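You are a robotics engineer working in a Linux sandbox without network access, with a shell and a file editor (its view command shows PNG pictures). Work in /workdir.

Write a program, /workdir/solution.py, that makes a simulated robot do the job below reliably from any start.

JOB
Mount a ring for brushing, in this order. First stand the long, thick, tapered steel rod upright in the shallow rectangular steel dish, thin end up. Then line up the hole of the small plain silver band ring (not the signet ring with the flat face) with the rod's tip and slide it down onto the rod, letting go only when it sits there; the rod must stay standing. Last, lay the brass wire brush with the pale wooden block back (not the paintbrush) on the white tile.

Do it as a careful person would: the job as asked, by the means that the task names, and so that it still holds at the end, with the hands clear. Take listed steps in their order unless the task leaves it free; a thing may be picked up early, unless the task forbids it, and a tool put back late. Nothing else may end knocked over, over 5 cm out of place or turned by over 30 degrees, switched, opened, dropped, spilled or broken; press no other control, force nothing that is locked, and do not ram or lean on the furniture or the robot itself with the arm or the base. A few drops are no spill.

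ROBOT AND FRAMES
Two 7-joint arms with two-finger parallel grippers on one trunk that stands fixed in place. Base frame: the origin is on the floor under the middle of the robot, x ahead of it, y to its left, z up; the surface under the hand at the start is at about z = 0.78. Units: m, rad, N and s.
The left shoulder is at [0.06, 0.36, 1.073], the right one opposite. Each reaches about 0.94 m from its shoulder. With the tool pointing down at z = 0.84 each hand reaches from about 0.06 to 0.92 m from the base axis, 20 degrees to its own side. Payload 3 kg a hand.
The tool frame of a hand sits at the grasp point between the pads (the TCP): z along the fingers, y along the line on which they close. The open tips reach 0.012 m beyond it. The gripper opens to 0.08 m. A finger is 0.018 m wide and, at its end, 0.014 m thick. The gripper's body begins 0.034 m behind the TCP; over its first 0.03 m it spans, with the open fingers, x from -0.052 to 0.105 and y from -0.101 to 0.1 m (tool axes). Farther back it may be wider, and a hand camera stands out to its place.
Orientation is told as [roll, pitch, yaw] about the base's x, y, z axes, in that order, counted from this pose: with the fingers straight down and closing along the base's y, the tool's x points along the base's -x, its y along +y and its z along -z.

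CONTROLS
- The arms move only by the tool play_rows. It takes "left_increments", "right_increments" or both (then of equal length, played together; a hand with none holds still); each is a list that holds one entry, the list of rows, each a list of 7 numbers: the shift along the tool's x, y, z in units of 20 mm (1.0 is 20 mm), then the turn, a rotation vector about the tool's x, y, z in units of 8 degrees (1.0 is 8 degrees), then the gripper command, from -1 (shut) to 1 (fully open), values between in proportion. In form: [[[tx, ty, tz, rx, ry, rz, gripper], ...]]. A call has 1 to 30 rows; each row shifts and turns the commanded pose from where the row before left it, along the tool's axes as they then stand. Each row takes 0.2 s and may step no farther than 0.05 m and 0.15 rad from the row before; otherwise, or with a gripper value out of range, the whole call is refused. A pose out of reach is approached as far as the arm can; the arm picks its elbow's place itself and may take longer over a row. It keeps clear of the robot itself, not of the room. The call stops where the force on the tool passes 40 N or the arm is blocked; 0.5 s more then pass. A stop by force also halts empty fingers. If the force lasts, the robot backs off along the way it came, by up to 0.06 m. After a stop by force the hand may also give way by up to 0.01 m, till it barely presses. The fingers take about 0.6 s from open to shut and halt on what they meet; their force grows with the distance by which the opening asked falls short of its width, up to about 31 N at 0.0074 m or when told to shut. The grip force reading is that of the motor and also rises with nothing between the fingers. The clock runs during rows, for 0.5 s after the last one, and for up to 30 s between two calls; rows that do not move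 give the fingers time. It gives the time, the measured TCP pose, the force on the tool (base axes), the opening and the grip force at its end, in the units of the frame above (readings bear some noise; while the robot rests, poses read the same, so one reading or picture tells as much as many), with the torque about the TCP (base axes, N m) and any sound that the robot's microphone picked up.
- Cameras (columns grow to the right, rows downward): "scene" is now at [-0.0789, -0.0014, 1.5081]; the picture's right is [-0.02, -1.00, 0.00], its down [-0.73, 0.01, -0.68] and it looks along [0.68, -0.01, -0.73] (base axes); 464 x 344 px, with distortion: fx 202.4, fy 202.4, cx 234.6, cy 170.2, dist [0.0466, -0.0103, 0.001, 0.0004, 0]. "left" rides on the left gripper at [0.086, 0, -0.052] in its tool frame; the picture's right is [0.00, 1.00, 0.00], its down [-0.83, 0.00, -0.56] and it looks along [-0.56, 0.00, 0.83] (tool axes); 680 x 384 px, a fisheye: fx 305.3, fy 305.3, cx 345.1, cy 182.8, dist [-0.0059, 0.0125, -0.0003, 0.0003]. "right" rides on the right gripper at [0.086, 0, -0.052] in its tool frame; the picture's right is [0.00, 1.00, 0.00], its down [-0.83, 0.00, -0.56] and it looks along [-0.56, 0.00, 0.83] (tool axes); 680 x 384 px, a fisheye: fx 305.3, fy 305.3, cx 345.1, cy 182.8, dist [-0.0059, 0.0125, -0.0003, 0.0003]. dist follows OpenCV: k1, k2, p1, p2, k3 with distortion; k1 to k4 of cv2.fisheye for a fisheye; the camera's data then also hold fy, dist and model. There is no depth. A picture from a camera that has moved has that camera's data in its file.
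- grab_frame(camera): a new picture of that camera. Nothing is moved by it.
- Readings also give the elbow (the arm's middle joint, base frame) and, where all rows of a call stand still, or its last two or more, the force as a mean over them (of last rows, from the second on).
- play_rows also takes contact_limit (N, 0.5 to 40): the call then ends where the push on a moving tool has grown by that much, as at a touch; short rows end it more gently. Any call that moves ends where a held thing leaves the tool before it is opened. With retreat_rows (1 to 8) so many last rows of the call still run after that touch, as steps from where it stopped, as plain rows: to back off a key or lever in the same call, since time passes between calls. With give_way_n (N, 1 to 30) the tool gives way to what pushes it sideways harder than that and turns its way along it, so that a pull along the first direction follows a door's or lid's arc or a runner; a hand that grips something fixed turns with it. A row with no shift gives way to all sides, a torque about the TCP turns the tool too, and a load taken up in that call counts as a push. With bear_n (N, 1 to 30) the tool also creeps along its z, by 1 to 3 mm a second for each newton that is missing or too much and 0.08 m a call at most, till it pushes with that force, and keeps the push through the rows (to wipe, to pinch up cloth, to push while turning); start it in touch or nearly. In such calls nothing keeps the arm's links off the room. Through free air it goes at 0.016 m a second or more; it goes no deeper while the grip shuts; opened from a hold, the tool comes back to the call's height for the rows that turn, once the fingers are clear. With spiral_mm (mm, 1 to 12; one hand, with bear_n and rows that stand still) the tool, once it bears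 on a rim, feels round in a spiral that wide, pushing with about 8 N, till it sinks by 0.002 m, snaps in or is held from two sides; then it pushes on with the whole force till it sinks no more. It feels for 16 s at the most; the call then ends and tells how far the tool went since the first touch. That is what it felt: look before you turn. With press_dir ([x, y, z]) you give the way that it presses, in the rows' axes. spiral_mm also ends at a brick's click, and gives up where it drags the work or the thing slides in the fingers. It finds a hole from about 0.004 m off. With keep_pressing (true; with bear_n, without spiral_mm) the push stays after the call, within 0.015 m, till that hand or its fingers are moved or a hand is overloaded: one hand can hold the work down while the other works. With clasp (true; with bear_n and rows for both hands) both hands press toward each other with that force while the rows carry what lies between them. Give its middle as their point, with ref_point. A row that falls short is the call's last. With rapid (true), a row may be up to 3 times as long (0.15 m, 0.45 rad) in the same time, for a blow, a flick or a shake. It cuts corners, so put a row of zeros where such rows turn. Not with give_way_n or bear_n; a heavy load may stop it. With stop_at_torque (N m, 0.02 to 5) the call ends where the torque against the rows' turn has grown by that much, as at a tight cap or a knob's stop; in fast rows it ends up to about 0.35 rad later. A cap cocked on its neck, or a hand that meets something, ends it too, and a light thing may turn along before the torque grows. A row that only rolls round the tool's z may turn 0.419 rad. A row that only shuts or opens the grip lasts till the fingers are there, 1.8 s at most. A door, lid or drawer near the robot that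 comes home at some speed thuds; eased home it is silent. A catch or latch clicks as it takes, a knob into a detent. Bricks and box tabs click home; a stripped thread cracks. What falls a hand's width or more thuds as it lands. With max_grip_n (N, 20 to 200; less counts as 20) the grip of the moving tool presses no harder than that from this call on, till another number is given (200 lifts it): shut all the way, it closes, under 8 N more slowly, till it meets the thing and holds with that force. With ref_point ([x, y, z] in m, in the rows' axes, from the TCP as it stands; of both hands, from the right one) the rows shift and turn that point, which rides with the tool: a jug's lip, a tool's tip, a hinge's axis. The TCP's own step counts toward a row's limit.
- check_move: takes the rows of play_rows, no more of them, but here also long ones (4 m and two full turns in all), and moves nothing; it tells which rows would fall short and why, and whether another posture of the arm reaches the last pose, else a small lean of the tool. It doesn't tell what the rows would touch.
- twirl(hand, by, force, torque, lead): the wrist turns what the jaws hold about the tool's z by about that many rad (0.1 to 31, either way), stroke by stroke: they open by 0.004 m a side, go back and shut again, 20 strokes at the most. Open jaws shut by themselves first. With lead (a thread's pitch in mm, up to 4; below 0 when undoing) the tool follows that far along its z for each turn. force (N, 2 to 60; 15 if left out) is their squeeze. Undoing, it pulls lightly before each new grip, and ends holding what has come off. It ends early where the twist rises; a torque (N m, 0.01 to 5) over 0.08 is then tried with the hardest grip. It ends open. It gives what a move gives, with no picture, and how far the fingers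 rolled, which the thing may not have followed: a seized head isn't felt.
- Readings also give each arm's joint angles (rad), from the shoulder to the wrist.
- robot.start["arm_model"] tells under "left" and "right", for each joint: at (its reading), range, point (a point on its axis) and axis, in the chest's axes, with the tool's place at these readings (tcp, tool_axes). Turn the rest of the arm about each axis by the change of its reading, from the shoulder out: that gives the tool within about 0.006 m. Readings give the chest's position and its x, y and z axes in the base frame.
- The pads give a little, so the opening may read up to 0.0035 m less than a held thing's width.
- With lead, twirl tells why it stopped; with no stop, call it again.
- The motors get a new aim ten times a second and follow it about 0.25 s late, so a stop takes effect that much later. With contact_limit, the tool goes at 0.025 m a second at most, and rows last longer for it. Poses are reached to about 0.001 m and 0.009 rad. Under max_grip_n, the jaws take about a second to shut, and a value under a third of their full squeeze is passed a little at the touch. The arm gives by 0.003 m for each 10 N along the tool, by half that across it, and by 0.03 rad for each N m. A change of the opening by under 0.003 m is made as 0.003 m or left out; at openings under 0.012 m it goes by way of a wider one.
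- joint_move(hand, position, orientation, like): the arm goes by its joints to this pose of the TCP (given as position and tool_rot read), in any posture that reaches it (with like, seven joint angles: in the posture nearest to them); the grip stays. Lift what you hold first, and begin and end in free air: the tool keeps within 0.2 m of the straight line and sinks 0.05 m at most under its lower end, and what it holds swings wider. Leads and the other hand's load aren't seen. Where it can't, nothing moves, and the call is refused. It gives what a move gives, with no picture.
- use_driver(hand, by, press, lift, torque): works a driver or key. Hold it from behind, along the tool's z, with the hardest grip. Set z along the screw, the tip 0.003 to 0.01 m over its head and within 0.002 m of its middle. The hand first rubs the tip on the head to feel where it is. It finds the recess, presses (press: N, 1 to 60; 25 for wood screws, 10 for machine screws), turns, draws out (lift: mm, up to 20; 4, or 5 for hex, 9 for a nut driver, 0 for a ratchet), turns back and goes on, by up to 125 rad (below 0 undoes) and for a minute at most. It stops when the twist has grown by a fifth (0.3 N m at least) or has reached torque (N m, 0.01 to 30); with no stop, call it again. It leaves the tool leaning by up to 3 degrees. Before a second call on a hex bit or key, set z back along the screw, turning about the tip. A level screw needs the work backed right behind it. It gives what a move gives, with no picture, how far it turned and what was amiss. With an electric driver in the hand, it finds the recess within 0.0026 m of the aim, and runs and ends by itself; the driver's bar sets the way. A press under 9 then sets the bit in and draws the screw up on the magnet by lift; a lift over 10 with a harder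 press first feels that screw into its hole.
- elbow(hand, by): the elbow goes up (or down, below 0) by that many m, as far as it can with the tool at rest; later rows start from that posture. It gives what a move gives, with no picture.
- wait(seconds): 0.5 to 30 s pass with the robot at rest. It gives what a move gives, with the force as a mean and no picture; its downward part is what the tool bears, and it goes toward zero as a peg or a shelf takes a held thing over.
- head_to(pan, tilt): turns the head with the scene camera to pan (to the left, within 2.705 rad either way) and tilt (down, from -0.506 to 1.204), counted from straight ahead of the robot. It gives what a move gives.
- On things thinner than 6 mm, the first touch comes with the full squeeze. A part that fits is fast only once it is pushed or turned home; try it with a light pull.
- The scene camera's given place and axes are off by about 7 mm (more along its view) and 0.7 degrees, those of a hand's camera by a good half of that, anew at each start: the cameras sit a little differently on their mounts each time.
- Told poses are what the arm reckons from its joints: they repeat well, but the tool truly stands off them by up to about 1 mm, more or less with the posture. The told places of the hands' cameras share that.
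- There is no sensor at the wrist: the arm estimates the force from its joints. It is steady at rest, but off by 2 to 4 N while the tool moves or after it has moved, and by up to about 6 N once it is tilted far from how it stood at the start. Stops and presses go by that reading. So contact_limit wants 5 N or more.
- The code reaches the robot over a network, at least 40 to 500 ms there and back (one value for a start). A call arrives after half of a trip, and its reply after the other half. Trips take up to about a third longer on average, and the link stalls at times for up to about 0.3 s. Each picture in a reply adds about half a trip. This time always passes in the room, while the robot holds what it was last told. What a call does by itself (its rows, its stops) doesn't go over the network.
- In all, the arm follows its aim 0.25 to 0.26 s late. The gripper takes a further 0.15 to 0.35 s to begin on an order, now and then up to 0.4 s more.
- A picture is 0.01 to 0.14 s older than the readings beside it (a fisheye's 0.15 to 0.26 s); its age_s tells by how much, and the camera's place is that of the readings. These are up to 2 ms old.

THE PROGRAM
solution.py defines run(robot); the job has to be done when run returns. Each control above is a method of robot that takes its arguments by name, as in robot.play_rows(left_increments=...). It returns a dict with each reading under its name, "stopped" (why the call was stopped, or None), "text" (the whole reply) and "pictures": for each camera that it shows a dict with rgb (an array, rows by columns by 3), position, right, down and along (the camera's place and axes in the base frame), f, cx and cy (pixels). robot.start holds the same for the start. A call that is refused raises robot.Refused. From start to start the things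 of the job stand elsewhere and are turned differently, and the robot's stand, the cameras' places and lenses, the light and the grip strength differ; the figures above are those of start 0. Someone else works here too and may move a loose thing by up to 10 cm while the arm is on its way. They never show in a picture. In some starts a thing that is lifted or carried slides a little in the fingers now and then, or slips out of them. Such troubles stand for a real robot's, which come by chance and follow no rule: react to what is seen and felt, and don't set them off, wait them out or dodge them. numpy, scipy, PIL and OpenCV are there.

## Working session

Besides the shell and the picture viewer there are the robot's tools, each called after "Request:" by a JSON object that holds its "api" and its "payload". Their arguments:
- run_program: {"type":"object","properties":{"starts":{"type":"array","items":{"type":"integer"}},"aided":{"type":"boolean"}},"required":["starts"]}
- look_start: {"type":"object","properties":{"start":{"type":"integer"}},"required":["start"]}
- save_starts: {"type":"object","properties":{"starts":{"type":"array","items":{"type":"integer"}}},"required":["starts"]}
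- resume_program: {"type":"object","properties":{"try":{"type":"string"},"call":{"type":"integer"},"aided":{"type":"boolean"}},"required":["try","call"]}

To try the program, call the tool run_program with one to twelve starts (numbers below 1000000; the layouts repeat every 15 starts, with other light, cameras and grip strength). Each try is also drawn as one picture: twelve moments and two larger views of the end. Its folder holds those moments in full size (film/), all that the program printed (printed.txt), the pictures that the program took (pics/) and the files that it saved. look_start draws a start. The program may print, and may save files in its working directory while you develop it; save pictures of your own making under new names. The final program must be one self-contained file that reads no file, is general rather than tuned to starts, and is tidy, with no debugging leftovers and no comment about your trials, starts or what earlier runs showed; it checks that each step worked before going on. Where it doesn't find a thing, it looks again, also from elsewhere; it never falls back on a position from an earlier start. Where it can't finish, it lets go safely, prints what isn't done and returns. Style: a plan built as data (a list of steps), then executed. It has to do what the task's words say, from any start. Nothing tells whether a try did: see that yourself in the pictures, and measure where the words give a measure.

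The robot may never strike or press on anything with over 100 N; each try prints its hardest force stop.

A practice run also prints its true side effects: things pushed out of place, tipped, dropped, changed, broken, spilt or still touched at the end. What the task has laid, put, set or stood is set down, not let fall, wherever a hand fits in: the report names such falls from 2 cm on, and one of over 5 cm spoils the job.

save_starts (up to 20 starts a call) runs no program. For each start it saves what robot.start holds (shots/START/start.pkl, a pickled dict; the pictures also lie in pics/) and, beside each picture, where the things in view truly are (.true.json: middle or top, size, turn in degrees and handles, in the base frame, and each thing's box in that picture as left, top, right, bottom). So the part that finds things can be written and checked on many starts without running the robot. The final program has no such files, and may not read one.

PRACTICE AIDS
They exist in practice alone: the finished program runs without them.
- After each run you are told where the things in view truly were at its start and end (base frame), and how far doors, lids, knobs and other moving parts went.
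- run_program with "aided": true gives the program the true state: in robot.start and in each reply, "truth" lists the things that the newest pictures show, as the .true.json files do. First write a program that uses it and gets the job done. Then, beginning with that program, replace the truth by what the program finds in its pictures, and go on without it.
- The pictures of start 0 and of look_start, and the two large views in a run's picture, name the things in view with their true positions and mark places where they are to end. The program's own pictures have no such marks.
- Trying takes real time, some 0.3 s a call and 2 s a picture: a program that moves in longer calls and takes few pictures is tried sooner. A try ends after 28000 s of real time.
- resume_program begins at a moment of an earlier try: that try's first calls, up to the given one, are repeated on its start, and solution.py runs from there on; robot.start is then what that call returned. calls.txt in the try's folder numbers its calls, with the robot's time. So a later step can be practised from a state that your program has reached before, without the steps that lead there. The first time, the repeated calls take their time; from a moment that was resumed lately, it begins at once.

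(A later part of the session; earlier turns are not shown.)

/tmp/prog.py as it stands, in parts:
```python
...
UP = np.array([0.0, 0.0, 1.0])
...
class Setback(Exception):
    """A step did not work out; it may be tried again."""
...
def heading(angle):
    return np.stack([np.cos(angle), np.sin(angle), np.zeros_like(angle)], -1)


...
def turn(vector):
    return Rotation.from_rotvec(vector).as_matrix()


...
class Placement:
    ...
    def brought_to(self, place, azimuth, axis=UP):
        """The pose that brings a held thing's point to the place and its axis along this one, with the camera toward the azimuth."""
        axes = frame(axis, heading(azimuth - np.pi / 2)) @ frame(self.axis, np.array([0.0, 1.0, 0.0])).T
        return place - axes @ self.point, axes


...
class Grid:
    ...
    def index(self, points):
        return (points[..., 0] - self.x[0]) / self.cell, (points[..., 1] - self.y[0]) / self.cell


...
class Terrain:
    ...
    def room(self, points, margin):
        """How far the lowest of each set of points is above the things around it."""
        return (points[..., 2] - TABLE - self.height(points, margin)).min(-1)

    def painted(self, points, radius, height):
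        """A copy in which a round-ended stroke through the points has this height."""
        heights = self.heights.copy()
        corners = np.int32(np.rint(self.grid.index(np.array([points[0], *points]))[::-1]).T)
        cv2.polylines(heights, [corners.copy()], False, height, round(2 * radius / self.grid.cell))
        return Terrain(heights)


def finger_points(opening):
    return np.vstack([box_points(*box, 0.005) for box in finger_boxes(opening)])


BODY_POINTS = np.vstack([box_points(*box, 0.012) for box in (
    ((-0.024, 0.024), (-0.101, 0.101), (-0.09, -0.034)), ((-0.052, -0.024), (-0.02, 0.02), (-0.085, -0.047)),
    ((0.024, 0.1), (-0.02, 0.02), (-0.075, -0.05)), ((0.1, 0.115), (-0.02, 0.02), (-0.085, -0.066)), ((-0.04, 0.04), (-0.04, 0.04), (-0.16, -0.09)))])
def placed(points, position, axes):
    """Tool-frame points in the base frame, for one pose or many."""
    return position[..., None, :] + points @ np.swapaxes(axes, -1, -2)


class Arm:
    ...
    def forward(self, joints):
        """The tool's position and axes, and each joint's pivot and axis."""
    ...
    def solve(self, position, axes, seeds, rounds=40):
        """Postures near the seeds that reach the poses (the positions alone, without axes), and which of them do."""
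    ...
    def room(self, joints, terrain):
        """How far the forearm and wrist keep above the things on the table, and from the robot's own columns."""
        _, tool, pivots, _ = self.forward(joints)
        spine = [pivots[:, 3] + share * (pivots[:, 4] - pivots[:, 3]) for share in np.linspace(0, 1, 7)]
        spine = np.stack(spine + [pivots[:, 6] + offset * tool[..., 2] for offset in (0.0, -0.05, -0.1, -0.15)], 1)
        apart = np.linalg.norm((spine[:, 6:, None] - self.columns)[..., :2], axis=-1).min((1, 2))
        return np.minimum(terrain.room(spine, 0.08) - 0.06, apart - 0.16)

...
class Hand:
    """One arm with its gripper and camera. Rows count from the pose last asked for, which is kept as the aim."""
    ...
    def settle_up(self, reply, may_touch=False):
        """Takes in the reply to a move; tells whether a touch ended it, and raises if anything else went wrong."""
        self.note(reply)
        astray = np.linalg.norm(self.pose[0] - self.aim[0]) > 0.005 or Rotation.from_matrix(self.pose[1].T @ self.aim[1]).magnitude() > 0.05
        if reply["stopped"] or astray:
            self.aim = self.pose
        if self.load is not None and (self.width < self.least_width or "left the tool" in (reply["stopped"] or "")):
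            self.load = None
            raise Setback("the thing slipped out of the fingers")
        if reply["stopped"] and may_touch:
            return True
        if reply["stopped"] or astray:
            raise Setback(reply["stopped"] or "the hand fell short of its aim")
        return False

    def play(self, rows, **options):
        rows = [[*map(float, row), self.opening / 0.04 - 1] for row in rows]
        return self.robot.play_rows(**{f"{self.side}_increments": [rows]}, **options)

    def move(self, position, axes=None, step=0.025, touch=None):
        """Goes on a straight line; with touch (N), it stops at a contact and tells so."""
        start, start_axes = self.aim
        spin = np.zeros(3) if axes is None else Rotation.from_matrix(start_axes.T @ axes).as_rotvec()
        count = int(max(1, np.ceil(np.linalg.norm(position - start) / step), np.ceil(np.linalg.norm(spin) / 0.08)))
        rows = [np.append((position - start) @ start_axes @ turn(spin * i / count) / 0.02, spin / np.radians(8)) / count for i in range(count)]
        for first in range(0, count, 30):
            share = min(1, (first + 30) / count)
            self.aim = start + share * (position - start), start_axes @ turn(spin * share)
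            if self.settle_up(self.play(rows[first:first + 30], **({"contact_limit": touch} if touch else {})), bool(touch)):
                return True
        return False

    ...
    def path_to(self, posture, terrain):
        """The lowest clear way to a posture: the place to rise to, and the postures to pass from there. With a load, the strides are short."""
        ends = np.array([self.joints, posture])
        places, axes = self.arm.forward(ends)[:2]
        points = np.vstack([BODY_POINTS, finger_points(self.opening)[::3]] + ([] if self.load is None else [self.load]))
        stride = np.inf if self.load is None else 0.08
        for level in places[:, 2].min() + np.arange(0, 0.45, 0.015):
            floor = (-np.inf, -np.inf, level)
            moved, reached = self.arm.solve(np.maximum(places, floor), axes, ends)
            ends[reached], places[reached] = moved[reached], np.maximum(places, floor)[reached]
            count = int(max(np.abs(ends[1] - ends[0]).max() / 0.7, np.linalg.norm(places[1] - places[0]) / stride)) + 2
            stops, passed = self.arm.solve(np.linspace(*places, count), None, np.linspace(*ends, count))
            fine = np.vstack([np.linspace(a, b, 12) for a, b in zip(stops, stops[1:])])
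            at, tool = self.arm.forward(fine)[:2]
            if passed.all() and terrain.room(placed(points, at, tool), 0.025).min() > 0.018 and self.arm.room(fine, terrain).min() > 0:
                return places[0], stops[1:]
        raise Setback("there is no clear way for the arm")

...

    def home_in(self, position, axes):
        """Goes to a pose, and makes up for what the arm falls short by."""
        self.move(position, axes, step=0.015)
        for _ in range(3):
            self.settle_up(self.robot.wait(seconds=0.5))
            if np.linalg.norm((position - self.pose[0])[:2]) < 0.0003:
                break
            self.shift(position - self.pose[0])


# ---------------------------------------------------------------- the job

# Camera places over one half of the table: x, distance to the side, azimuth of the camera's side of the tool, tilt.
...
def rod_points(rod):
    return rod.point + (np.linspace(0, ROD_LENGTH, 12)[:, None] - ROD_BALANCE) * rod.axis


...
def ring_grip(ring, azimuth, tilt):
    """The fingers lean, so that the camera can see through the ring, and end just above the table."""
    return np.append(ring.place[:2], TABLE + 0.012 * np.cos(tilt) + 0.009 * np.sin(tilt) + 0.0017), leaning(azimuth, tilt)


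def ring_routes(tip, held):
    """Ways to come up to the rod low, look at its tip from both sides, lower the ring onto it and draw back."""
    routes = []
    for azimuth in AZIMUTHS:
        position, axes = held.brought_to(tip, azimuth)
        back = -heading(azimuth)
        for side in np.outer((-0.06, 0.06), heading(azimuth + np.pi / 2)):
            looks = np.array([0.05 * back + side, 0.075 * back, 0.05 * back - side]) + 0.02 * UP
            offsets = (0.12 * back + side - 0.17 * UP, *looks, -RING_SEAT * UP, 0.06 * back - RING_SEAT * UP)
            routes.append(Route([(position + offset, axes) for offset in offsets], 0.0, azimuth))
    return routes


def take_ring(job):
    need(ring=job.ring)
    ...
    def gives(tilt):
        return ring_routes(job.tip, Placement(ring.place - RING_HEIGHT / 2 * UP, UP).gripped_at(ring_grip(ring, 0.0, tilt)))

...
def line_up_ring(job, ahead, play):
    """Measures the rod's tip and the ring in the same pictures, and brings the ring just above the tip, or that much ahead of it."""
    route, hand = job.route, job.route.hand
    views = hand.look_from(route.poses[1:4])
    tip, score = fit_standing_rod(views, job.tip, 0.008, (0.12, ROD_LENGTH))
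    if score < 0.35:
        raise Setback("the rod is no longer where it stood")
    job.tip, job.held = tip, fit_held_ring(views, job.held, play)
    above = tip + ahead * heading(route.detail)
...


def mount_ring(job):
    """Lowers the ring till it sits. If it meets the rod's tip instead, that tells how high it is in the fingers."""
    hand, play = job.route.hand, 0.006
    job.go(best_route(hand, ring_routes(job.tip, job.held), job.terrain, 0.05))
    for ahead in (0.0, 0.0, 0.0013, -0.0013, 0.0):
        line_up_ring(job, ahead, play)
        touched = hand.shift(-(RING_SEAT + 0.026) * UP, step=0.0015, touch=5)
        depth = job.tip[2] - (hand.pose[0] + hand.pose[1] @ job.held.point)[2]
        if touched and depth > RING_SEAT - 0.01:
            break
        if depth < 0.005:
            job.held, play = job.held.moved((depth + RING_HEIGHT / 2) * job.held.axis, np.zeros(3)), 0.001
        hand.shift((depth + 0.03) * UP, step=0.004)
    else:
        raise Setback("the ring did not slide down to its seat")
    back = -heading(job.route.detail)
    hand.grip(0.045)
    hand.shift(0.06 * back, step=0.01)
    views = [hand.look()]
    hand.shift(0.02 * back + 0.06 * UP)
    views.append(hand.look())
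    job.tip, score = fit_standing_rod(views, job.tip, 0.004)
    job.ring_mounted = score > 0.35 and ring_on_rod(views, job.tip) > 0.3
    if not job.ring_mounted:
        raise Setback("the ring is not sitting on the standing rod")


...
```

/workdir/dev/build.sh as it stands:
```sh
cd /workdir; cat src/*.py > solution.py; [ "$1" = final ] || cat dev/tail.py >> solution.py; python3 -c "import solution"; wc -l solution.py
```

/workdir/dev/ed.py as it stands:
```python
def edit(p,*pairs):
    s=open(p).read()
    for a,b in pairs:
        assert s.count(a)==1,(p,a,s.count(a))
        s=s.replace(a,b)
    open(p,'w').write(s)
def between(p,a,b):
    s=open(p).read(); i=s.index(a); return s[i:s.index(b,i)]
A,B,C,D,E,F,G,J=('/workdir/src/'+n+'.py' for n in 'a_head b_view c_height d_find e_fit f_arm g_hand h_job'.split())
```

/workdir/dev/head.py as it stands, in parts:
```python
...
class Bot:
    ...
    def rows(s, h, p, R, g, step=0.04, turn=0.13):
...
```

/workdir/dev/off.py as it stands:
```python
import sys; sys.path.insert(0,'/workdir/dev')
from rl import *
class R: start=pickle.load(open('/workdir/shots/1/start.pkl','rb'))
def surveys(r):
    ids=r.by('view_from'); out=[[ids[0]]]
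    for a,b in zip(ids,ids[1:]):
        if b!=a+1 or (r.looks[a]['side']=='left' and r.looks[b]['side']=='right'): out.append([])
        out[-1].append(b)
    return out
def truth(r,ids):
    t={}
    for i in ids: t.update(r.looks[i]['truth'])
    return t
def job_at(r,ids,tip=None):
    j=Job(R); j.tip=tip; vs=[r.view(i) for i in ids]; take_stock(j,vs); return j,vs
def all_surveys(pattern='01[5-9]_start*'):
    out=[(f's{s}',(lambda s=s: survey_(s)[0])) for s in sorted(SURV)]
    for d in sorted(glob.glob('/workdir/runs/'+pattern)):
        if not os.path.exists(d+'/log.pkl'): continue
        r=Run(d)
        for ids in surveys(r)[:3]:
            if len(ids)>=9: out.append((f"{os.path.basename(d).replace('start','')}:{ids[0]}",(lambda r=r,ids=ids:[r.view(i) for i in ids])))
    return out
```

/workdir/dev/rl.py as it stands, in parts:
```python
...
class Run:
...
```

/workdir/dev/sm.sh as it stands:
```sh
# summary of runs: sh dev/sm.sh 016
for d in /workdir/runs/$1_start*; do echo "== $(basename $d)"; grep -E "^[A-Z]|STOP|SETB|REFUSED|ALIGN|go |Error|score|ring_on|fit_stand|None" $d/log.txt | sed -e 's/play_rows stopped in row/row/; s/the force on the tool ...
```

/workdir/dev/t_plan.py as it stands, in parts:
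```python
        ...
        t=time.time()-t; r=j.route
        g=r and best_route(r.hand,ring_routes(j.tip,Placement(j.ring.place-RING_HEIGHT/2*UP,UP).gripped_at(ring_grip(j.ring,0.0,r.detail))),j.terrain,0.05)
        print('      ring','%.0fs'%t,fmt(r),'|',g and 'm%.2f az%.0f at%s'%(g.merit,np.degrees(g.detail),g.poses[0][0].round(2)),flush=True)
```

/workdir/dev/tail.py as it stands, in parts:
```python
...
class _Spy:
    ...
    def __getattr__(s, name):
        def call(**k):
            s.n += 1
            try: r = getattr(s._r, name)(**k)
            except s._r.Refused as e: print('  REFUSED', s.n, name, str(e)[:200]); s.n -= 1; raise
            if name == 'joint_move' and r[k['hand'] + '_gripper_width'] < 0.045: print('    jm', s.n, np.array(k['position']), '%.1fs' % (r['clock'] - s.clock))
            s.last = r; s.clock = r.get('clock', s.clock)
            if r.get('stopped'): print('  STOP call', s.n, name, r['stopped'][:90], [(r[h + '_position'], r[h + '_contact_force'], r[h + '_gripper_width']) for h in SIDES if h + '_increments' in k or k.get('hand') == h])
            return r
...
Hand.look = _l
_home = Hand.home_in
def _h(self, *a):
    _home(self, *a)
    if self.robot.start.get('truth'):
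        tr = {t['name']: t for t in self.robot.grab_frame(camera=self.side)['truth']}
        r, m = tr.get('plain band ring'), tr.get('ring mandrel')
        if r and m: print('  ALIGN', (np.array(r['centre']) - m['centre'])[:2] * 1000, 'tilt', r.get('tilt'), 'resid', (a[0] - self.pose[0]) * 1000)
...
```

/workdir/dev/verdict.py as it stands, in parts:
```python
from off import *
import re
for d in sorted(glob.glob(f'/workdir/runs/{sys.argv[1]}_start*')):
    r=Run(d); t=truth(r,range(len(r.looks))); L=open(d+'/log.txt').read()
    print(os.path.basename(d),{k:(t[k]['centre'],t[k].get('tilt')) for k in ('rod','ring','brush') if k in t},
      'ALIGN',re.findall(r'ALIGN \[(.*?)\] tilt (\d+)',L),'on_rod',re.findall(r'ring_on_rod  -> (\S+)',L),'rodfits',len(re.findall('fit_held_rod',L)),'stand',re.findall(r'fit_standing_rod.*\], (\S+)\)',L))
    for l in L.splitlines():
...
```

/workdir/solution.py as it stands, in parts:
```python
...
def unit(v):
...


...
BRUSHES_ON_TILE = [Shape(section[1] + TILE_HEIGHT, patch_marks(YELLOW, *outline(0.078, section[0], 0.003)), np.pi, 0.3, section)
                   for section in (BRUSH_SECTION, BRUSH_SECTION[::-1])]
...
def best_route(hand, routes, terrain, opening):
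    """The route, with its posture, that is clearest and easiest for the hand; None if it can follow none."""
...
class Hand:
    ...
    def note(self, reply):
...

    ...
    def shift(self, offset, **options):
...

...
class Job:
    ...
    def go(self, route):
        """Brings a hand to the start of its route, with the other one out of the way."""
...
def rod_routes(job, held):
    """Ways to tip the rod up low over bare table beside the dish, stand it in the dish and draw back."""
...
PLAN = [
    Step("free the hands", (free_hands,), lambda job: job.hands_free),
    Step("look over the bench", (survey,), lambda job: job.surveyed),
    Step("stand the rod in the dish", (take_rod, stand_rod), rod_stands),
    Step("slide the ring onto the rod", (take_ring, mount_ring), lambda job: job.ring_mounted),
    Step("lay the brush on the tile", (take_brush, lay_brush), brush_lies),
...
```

```bash
cd /workdir; dev/py dev/verdict.py 020; sh dev/sm.sh 020 170; grep " jm" runs/020_start48/log.txt | head -30
```

```text
020_start48 {'rod': ([0.622, -0.273, 0.894], 90), 'ring': ([0.622, -0.273, 0.979], 1), 'brush': ([0.298, 0.148, 0.805], 0)} ALIGN [(' 1. -1.', '1')] on_rod ['0.742'] rodfits 2 stand ['0.823', '0.749', '0.705']
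020_start49 {'rod': ([0.66, -0.367, 0.894], 90), 'ring': ([0.66, -0.367, 0.979], 0), 'brush': ([0.296, 0.148, 0.805], 0)} ALIGN [('0. 1.', '0')] on_rod ['0.005', '0.635'] rodfits 2 stand ['0.774', '0.706', '0.642', '0.590']
     Could not stand the rod in the dish: the thing slipped out of the fingers
     Could not slide the ring onto the rod: there is no clear way for the arm
020_start50 {'rod': ([0.613, -0.316, 0.894], 90), 'ring': ([0.613, -0.316, 0.979], 1), 'brush': ([0.298, 0.146, 0.805], 0)} ALIGN [(' 0. -1.', '1'), ('0. 0.', '1')] on_rod ['0.007', '0.009', '0.835'] rodfits 2 stand ['0.840', '0.674', '0.652', '0.602', '0.642', '0.654']
     Could not slide the ring onto the rod: the ring is not to be seen
     Could not slide the ring onto the rod: the hand fell short of its aim
020_start51 {'rod': ([0.564, -0.316, 0.894], 90), 'ring': ([0.564, -0.316, 0.979], 1), 'brush': ([0.295, 0.147, 0.805], 0)} ALIGN [('-1.  0.', '1')] on_rod ['0.024', '0.857'] rodfits 2 stand ['0.837', '0.782', '0.765', '0.671']
     Could not slide the ring onto the rod: the ring is not to be seen
== 020_start48
   locate brushes1 -> None 9.3s
   locate brushes2 -> None 11.0s
   locate brushes3 -> None 8.8s
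   go Route(left m-0.31 d[0.2 0. ] az-163 q[ 0.38  0.67  0.04  1.47  0.12  1.15 -2.48]) clock 118.7
   go Route(left m-1.08 d0.0 az-180 q[ 0.55  1.17  0.32  0.88 -0.2   1.25 -2.37]) clock 171.4
     score 0.74 [ 0.0019  0.0002  0.0017 -0.0007]
  STOP call 115 row 23 (left hand): touch [([0.6155, -0.2729, 0.8903], [-1.2, 2.2, -3.3], 0.0195)]
     score 0.79 [0.0022 0.0005 0.0024 0.0002]
   fit_standing_rod  -> ([ 0.622  -0.2732  1.004 ], 0.823) 0.4s
   go Route(right m-1.21 d0.6 az140 q[ 1.18  0.52 -0.04  1.91  0.93  0.77  1.13]) clock 213.6
   go Route(right m-0.06 d1.22 az70 q[-0.2   0.46  0.01  2.1   0.97  0.74  0.94]) clock 250.4
   fit_standing_rod  -> ([ 0.6221 -0.2724  1.0041], 0.749) 0.9s
  ALIGN [ 1. -1.] tilt 1 resid [-0.4826  0.7342  0.064 ]
  STOP call 175 row 29 (right hand): touch [([0.6236, -0.2717, 0.9895], [-0.4, -0.9, 1.0], 0.0154)]
   fit_standing_rod  -> ([ 0.6218 -0.2734  1.0067], 0.705) 0.5s
   ring_on_rod  -> 0.742 0.0s
   go Route(right m-0.24 d[0.  0.5] az125 q[ 0.18 -0.06  0.22  2.68  0.75  0.78  0.75]) clock 313.4
   go Route(right m-0.15 dNone az-176 q[0.81 0.46 0.23 1.95 0.35 1.06 0.75]) clock 334.6
  STOP call 202 row 26 (right hand): touch [([0.2973, 0.1475, 0.8137], [1.6, -0.5, 1.1], 0.0221)]
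END clock 364.2
== 020_start49
   locate brushes1 -> None 10.0s
   locate brushes2 -> None 9.0s
   locate brushes3 -> None 14.6s
   go Route(right m-0.50 d[0.2 0. ] az152 q[ 0.49  0.81  0.06  1.24  0.14  1.2  -2.17]) clock 88.4
   go Route(right m-0.90 d5.59 az140 q[-0.22  0.84  0.39  1.52 -0.21  0.95 -2.25]) clock 145.5
  STOP call 107 joint_move stopped (right hand): the held thing left the tool; the commanded pose is now the measured [([0.7011, -0.0904, 0.8194], [0.3, 0.8, 1.3], 0.0)]
  SETBACK call 107 right the thing slipped out of the fingers aim [ 0.701  -0.0914  0.8188] pose [ 0.7011 -0.0904  0.8194] [ 0.183  0.878  0.239  1.396 -0.035  1.052 -2.1
   go failed: the thing slipped out of the fingers
Could not stand the rod in the dish: the thing slipped out of the fingers
   locate brushes1 -> None 4.2s
   locate brushes2 -> None 3.2s
   locate brushes3 -> None 5.1s
   go Route(right m-0.34 d[0.2 0. ] az165 q[ 0.14  0.56  0.2   1.67  0.    1.09 -2.57]) clock 243.2
   go Route(right m-0.57 d5.41 az130 q[ 0.01  0.82  0.07  1.48  0.09  0.94 -2.27]) clock 298.8
     score 0.66 [ 0.      0.0016 -0.0012 -0.0103]
  STOP call 228 row 20 (right hand): touch [([0.6559, -0.3633, 0.8901], [0.9, -3.1, -4.8], 0.0195)]
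     score 0.72 [-0.0005  0.0017 -0.0083 -0.0073]
   fit_standing_rod  -> ([ 0.6588 -0.3669  1.0014], 0.774) 0.4s
   go Route(right m-0.87 d0.78 az30 q[ 1.63  0.13 -0.32  2.54 -1.8   0.5  -0.67]) clock 332.1
   go Route(right m-0.05 d5.41 az-50 q[ 0.9   0.31 -0.69  2.49 -1.48  0.51 -0.62]) clock 352.3
   go failed: there is no clear way for the arm
Could not slide the ring onto the rod: there is no clear way for the arm
   go failed: the place is out of reach or too cramped
  STOP call 253 row 19 (right hand): touch [([0.2117, 0.0919, 0.7966], [-1.9, -0.8, 2.1], 0.0157)]
   fit_standing_rod  -> ([ 0.66   -0.3659  1.0041], 0.706) 3.1s
   ring_on_rod  -> 0.005 0.0s
   locate brushes1 -> None 3.7s
   locate brushes2 -> None 2.7s
   locate brushes3 -> None 3.2s
   go Route(right m-0.42 d0.78 az-20 q[ 1.73  0.28 -0.27  2.32 -0.85  0.98 -0.68]) clock 460.5
   go Route(right m-0.04 d5.06 az-70 q[ 0.79  0.4  -0.44  2.29 -0.96  0.78 -0.73]) clock 515.4
   fit_standing_rod  -> ([ 0.6592 -0.3655  1.0033], 0.642) 0.6s
  ALIGN [0. 1.] tilt 0 resid [ 0.2028 -0.0728 -0.5066]
  STOP call 383 row 30 (right hand): touch [([0.6605, -0.3646, 0.989], [1.6, -2.3, -0.6], 0.0157)]
   fit_standing_rod  -> ([ 0.6591 -0.3651  1.0048], 0.590) 0.3s
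   ring_on_rod  -> 0.635 0.0s
   go Route(left m-0.58 d[3.14 0.  ] az-165 q[ 1.34  0.43 -0.08  1.99  0.05  0.73  1.5 ]) clock 551.4
   go Route(left m-0.85 dNone az-176 q[-0.29 -0.64  1.26  2.9   1.    0.75  0.13]) clock 576.3
  STOP call 417 row 24 (left hand): touch [([0.2968, 0.1474, 0.8131], [-0.1, 0.6, 0.1], 0.0221)]
END clock 602.4
== 020_start50
   locate brushes1 -> None 11.8s
   locate brushes2 -> None 7.8s
   locate brushes3 -> None 13.2s
   go Route(right m-0.62 d[0.2 0. ] az-128 q[ 0.34  0.97  0.54  1.05 -0.48  1.43 -3.21]) clock 94.5
   go Route(right m-0.84 d5.59 az140 q[ 0.02  0.7   0.18  1.72  0.01  0.84 -2.28]) clock 151.8
     score 0.71 [-0.0002  0.      0.0009 -0.0074]
  STOP call 120 row 22 (right hand): touch [([0.6096, -0.3122, 0.8908], [0.9, 4.6, -0.4], 0.0196)]
     score 0.68 [ 0.0014  0.0003  0.0155 -0.009 ]
   fit_standing_rod  -> ([ 0.6126 -0.3136  1.0036], 0.840) 0.4s
   go Route(right m-1.98 d0.78 az10 q[ 0.93  0.55  0.01  1.92 -1.47  0.52 -1.09]) clock 189.1
   locate ring -> None 0.1s
Could not slide the ring onto the rod: the ring is not to be seen
   fit_standing_rod  -> ([ 0.6137 -0.3139  1.0057], 0.674) 4.2s
   ring_on_rod  -> 0.007 0.0s
   locate brushes1 -> None 4.4s
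   locate brushes2 -> None 3.1s
   locate brushes3 -> None 4.4s
   go Route(left m-0.82 d0.78 az-140 q[ 0.63  0.55 -0.37  1.89  0.82  1.39  0.52]) clock 309.9
   go Route(left m-0.43 d5.93 az-20 q[ 0.91  0.74 -0.03  1.68 -1.52  0.36 -1.21]) clock 359.1
   fit_standing_rod  -> ([ 0.6119 -0.3147  1.0047], 0.652) 0.8s
  ALIGN [ 0. -1.] tilt 1 resid [-0.132   0.105   0.7978]
  SETBACK call 266 left the hand fell short of its aim aim [ 0.6118 -0.3161  0.9845] pose [ 0.6119 -0.3156  0.9895] [ 0.799  0.93   0.197  1.084 -0.997  0.627 -1.939] w 0
Could not slide the ring onto the rod: the hand fell short of its aim
   go Route(left m-0.25 dNone az-140 q[0.11 0.56 0.2  1.91 0.57 1.21 0.65]) clock 394.2
  STOP call 277 row 16 (left hand): touch [([0.5413, 0.1025, 0.797], [-3.4, 1.6, 1.3], 0.0156)]
   fit_standing_rod  -> ([ 0.6143 -0.3145  1.0053], 0.602) 3.4s
   ring_on_rod  -> 0.009 0.0s
   locate brushes1 -> None 4.3s
   locate brushes2 -> None 2.7s
   locate brushes3 -> None 3.5s
   go Route(left m-0.47 d0.78 az-150 q[ 0.37  0.57 -0.07  1.81  0.59  1.4   0.53]) clock 526.4
   go Route(left m-0.44 d5.93 az-20 q[ 0.65  0.77  0.3   1.68 -1.68  0.51 -1.22]) clock 576.2
   fit_standing_rod  -> ([ 0.6123 -0.3153  1.0043], 0.642) 0.5s
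  ALIGN [0. 0.] tilt 1 resid [ 0.1834 -0.0392 -0.2411]
  STOP call 404 row 4 (left hand): touch [([0.6119, -0.3165, 0.9891], [1.2, 0.2, -1.4], 0.0156)]
   fit_standing_rod  -> ([ 0.6117 -0.3148  1.0064], 0.654) 0.4s
   ring_on_rod  -> 0.835 0.0s
   go Route(left m-0.90 d[0. 0.] az15 q[ 0.87  0.47  0.41  1.98 -0.27  0.75 -1.43]) clock 615.2
   go Route(left m-1.19 dNone az-175 q[-0.22 -0.54  1.17  2.91  0.88  0.67  0.21]) clock 632.3
  STOP call 432 row 23 (left hand): touch [([0.2976, 0.1478, 0.8122], [-1.3, 0.1, -0.9], 0.022)]
END clock 657.4
== 020_start51
   locate brushes1 -> None 9.9s
   locate brushes2 -> None 9.3s
   locate brushes3 -> None 11.3s
   go Route(right m-0.26 d[0.2 0. ] az91 q[ 0.17  0.44  0.15  1.91  0.19  0.75 -1.42]) clock 93.0
   go Route(right m-0.31 d5.41 az130 q[-0.    0.59  0.18  1.92  0.06  0.72 -2.16]) clock 146.6
     score 0.67 [-0.0023  0.0014  0.01    0.007 ]
  STOP call 116 row 22 (right hand): touch [([0.5627, -0.3129, 0.8941], [0.8, 0.7, -0.7], 0.0193)]
     score 0.64 [-0.0022  0.0016  0.0049  0.0036]
   fit_standing_rod  -> ([ 0.5622 -0.3159  1.0041], 0.837) 0.4s
   go Route(right m-1.09 d0.6 az-20 q[ 1.05  0.48 -0.14  1.99 -0.87  0.68 -1.17]) clock 176.9
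   locate ring -> None 0.0s
Could not slide the ring onto the rod: the ring is not to be seen
   fit_standing_rod  -> ([ 0.5625 -0.3158  1.0042], 0.782) 3.8s
   ring_on_rod  -> 0.024 0.0s
   locate brushes1 -> None 5.0s
   locate brushes2 -> None 3.8s
   locate brushes3 -> None 6.0s
   go Route(left m-2.75 d0.78 az-140 q[0.36 0.62 0.02 1.73 0.69 1.3  0.72]) clock 286.9
   go Route(left m-0.35 d5.93 az-20 q[ 0.95  0.68  0.01  1.78 -1.57  0.42 -1.11]) clock 335.1
   fit_standing_rod  -> ([ 0.5627 -0.3161  1.0038], 0.765) 0.6s
  ALIGN [-1.  0.] tilt 1 resid [ 1.1068 -0.2144 -0.2947]
  STOP call 261 row 30 (left hand): touch [([0.5637, -0.3159, 0.9912], [0.4, -1.2, -0.2], 0.0153)]
   fit_standing_rod  -> ([ 0.5624 -0.3161  1.0048], 0.671) 0.6s
   ring_on_rod  -> 0.857 0.0s
   go Route(right m-0.47 d[3.14 0.5 ] az-84 q[ 1.18 -0.19 -0.89  2.75 -0.9   0.86 -0.65]) clock 375.5
   go Route(right m-0.09 dNone az4 q[ 0.99  0.3   0.2   2.25 -1.01  0.6  -1.18]) clock 402.4
  STOP call 295 row 24 (right hand): touch [([0.2958, 0.1467, 0.8134], [1.4, -1.4, 1.5], 0.022)]
END clock 428.8
    jm 103 [ 0.663  -0.0049  0.8484] 2.2s
    jm 104 [ 0.6454 -0.0788  0.8484] 1.4s
    jm 105 [ 0.6278 -0.1527  0.8484] 1.5s
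    jm 146 [0.307  0.1861 1.0468] 1.3s
    jm 147 [0.3437 0.1203 1.0468] 1.4s
    jm 148 [0.3805 0.0544 1.0468] 1.5s
    jm 149 [ 0.4172 -0.0114  1.0468] 1.5s
    jm 150 [ 0.4539 -0.0772  1.0468] 1.7s
    jm 151 [ 0.4907 -0.143   1.0468] 2.1s
    jm 152 [ 0.5274 -0.2088  1.0468] 1.3s
    jm 153 [ 0.5641 -0.2747  1.0468] 2.4s
    jm 154 [ 0.6009 -0.3405  1.0468] 1.6s
    jm 155 [ 0.6376 -0.4063  1.0468] 1.7s
    jm 193 [ 0.368  -0.1016  0.842 ] 1.7s
    jm 194 [ 0.3504 -0.0394  0.8522] 1.3s
    jm 195 [0.3328 0.0227 0.8624] 1.3s
    jm 196 [0.3153 0.0849 0.8727] 1.4s
    jm 197 [0.2977 0.147  0.8829] 1.3s
```

```bash
cd /workdir && cat > dev/t_path.py <<'E'
from off import *
r=Run('020_start49'); ids=surveys(r)[1]; j,vs=job_at(r,ids)
j.terrain=j.terrain.painted(rod_points(j.rod),0.024,0.0).painted([j.ring.place],0.013,0.0); j.tip=np.array([0.659,-0.367,1.004])
pickle.dump((j.terrain.heights,j.ring.place),open('/tmp/t49.pkl','wb'))
h=j.hands[0]; arm=h.arm; terrain=j.obstacles
pose=ring_grip(j.ring,np.radians(30),0.78)
q,ok=arm.solve(pose[0]+0.025*UP,pose[1],[[1.63,0.13,-0.32,2.54,-1.8,0.5,-0.67]]); print(q,ok,arm.room(q,terrain),arm.columns)
ends=np.array([q[0],[0.9,0.31,-0.69,2.49,-1.48,0.51,-0.62]]); places,axes=arm.forward(ends)[:2]
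points=np.vstack([BODY_POINTS,finger_points(0)[::3]])
for level in places[:,2].min()+np.arange(0,0.45,0.03):
    floor=(-np.inf,-np.inf,level)
    moved,reached=arm.solve(np.maximum(places,floor),axes,ends); ends[reached],places[reached]=moved[reached],np.maximum(places,floor)[reached]
    count=int(max(np.abs(ends[1]-ends[0]).max()/0.7,np.linalg.norm(places[1]-places[0])/0.08))+2
    stops,passed=arm.solve(np.linspace(*places,count),None,np.linspace(*ends,count))
    fine=np.vstack([np.linspace(a,b,12) for a,b in zip(stops,stops[1:])]); at,tool=arm.forward(fine)[:2]
    print('%.3f'%level,reached,passed.all(),'%.3f'%terrain.room(placed(points,at,tool),0.025).min(),arm.room(stops,terrain).round(3))
E
dev/py dev/t_path.py
```

```text
[[ 1.6295  0.3081 -0.3072  2.4727 -1.9455  0.4963 -0.4492]] [ True] [0.0006] [[ 0.0598 -0.36    1.073 ]
 [ 0.06    0.36    1.073 ]
 [-0.1001 -0.      1.073 ]]
0.822 [ True  True] True 0.015 [0.001 0.041 0.048 0.052 0.061 0.067 0.068 0.069]
0.852 [ True  True] True 0.045 [0.001 0.042 0.072 0.073 0.079 0.082 0.079 0.076]
0.882 [ True  True] True 0.075 [0.001 0.042 0.089 0.103 0.109 0.112 0.11  0.106]
0.912 [ True  True] True 0.105 [0.001 0.041 0.088 0.132 0.134 0.142 0.14  0.136]
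0.942 [ True  True] True 0.135 [0.001 0.041 0.086 0.122 0.125 0.141 0.168 0.166]
0.972 [ True  True] True 0.165 [0.001 0.04  0.085 0.113 0.117 0.134 0.162 0.196]
1.002 [ True  True] True 0.195 [0.001 0.039 0.084 0.106 0.111 0.129 0.157 0.192]
1.032 [ True  True] True 0.225 [0.001 0.038 0.082 0.101 0.106 0.124 0.153 0.188]
1.062 [ True  True] True 0.255 [0.001 0.038 0.081 0.097 0.103 0.121 0.149 0.184]
1.092 [ True  True] True 0.285 [0.001 0.037 0.081 0.094 0.1   0.118 0.146 0.181]
1.122 [ True  True] True 0.315 [0.001 0.037 0.081 0.092 0.098 0.116 0.144 0.178]
1.152 [ True  True] True 0.345 [0.001 0.037 0.081 0.091 0.096 0.114 0.142 0.176]
1.182 [ True  True] True 0.375 [0.001 0.037 0.082 0.089 0.094 0.112 0.14  0.174]
1.212 [ True  True] True 0.405 [0.001 0.038 0.083 0.088 0.093 0.11  0.138 0.172]
1.242 [ True  True] True 0.435 [0.001 0.038 0.083 0.087 0.092 0.109 0.136 0.171]
1.272 [ True  True] True 0.465 [0.001 0.039 0.084 0.086 0.091 0.108 0.135 0.17 ]
```

```bash
cd /workdir && cat > /tmp/e3.py <<'E'
import sys; sys.path.insert(0,'/workdir/dev')
from ed import *
s=open(G).read()
edit(G,('self.arm.room(fine, terrain).min() > 0:','self.arm.room(fine, terrain).min() > -0.012:'),
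('''        for first in range(0, count, 30):
            share = min(1, (first + 30) / count)
            self.aim = start + share * (position - start), start_axes @ turn(spin * share)
            if self.settle_up(self.play(rows[first:first + 30], **''','''        for last in reversed(range(count, 0, -30)):
            self.aim = start + (position - start) * last / count, start_axes @ turn(spin * last / count)
            if self.settle_up(self.play(rows[:last][-30:], **'''),
('''        if reply["stopped"] and may_touch:
            return True
        if reply["stopped"] or astray:
            raise Setback(reply["stopped"] or "the hand fell short of its aim")
        return False
''','''        if (reply["stopped"] or astray) and not may_touch:
            raise Setback(reply["stopped"] or "the hand fell short of its aim")
        return bool(reply["stopped"] or astray)
'''),
(s[s.index('    def home_in('):],'''    def home_in(self, position, axes):
        """Comes straight down to a pose; what the arm is off by sideways is made up for in a new descent."""
        aim = position
        for _ in range(4):
            self.move(aim + 0.01 * UP, axes, step=0.015)
            self.move(aim, step=0.0015)
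            self.settle_up(self.robot.wait(seconds=0.5))
            error = (position - self.pose[0]) * (1, 1, 0)
            if np.linalg.norm(error) < 0.0003:
                break
            aim = aim + error
'''))
edit(J,('''    above = tip + ahead * heading(route.detail)
    hand.move(*job.held.brought_to(above + 0.024 * UP, route.detail))
    hand.home_in(*job.held.brought_to(above + 0.014 * UP, route.detail))
''','''    hand.home_in(*job.held.brought_to(tip + ahead * heading(route.detail) + 0.014 * UP, route.detail))
'''),
('def ring_routes(tip, held):','def ring_routes(job, held):'),('held.brought_to(tip, azimuth)','held.brought_to(job.tip, azimuth)'),
('for offset in offsets], 0.0, azimuth))\n    return routes\n\n\ndef take_ring','for offset in offsets], -4 * np.linalg.norm(position + offsets[0] - job.ring.place), azimuth))\n    return routes\n\n\ndef take_ring'),
('ring_routes(job.tip, Placement','ring_routes(job, Placement'),('ring_routes(job.tip, job.held)','ring_routes(job, job.held)'))
T='/workdir/dev/tail.py'
edit(T,("            s.last = r; s.clock","            if name == 'wait' and _HOME: print('    home', (_HOME[0] - r[_HOME[1] + '_position']) * 1000)\n            s.last = r; s.clock"),
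("    _home(self, *a)\n","    _HOME[:] = a[0], self.side\n    try: _home(self, *a)\n    finally: _HOME.clear()\n"),("_home = Hand.home_in","_home = Hand.home_in; _HOME = []"))
edit('/workdir/dev/t_plan.py',('ring_routes(j.tip,','ring_routes(j,'))
E
python3 /tmp/e3.py && sh dev/build.sh; export OMP_NUM_THREADS=1 OPENBLAS_NUM_THREADS=1; (timeout 400 dev/py dev/t_plan.py 0 s > /tmp/p0.txt 2>&1 &  sleep 3; timeout 400 dev/py dev/t_plan.py 1 s > /tmp/p1.txt 2>&1; wait); cat /tmp/p0.txt /tmp/p1.txt | sed 's/ q\[.*|/ |/; s/\[.*dish/ dish/' | paste - - | sed 's/\] .*ring/] ring/' | cut -c1-200
```

```text
1444 solution.py
s15  dish [ 0.66 -0.16] ring 3s right m-0.98 d0.78 | m-1.40 az340 at[ 0.57 -0.06  0.84]
s17  dish [ 0.6  -0.18] ring 3s right m-1.39 d0.6 | m-0.74 az320 at[ 0.55 -0.06  0.84]
s19  dish [ 0.66 -0.37] ring 3s right m-0.38 d0.78 | m-2.13 az290 at[ 0.56 -0.28  0.84]
s21  dish [ 0.56 -0.32] ring 4s right m-1.13 d0.6 | m-1.26 az260 at[ 0.53 -0.19  0.84]
s23  dish [ 0.65 -0.31] ring 4s right m-0.98 d0.78 | m-2.27 az290 at[ 0.56 -0.21  0.84]
s25  dish [ 0.6  -0.24] ring 2s left m-0.42 d0.78 | m-1.19 az260 at[ 0.56 -0.11  0.84]
s29  dish [ 0.56 -0.27] ring 4s right m-2.08 d0.6 | m-2.02 az270 at[ 0.5  -0.15  0.84]
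s16  dish [ 0.65 -0.29] ring 5s right m-1.00 d0.78 | m-1.60 az300 at[ 0.54 -0.22  0.84]
s18  dish [ 0.62 -0.27] ring 4s right m-1.42 d0.78 | m-2.18 az330 at[ 0.55 -0.16  0.84]
s20  dish [ 0.61 -0.32] ring 2s left m-2.73 d0.78 | m-1.99 az330 at[ 0.54 -0.2   0.84]
s22  dish [ 0.61 -0.19] ring 3s right m-0.72 d0.78 | m-0.57 az330 at[ 0.48 -0.18  0.84]
s24  dish [ 0.64 -0.28] ring 3s right m-0.42 d0.78 | m-0.81 az310 at[ 0.52 -0.23  0.84]
s26  dish [ 0.62 -0.17] ring 4s left m-0.75 d0.78 | m-1.75 az280 at[ 0.54 -0.07  0.84]
```

```bash
cd /workdir && cat > dev/scen_rod.py <<'E'

# ----- practice scenario: let the rod fall on purpose -----
_drops = [0]
_rng = np.random.default_rng()
_kinds = [[0, 2, 1], [3, 0, 2], [2, 3, 0], [1, 0, 3]][_rng.integers(4)]
def _truth(hand, name):
    for side in ('scene', hand.side):
        for t in hand.robot.grab_frame(camera=side).get('truth') or []:
            if t['name'] == name: return t['centre'], t.get('tilt'), t['yaw']
def _let_go(hand, offset, n, held_rows):
    step = offset @ hand.aim[1] / 0.02 / n
    rows = [[*map(float, step), 0, 0, 0, -1 if i < held_rows else 1] for i in range(n)]
    hand.note(hand.robot.play_rows(**{hand.side + '_increments': [rows]})); hand.aim = hand.pose; hand.opening = 0.08; hand.load = None
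_stand = stand_rod
def stand_rod(job):
    _drops[0] += 1
    if _drops[0] > 3: return _stand(job)
    kind, hand = _kinds[_drops[0] - 1], job.route.hand
    route = job.go(best_route(hand, rod_routes(job, job.held), job.terrain, 0.07))
    toward = (job.dish.place - hand.pose[0]) * (1, 1, 0)
    if kind == 0: _let_go(hand, 0.06 * unit(toward), 3, 1)
    else:
        for pose in route.poses[1:2 if kind == 1 else 4]: hand.move(*pose)
        if kind == 1: _let_go(hand, 0.01 * UP, 3, 0)
        else:
            n = 8
            _let_go(hand, route.poses[4][0] - hand.aim[0], n, 4 if kind == 2 else 7)
        hand.shift(-0.08 * heading(route.detail) + 0.05 * UP)
    hand.robot.wait(seconds=3)
    print('Dropped', kind, hand.pose[0], _truth(hand, 'ring mandrel'), _truth(hand, 'steel dish'))
    raise Setback('practice drop')
PLAN[2].actions = (take_rod, stand_rod)
del PLAN[3:5]
BRUSHES = BRUSHES_ON_TILE = []
MOST_SETBACKS = 6
E
sh dev/build.sh; cat dev/scen_rod.py >> solution.py; python3 -c "import solution"
```

```text
1444 solution.py
```

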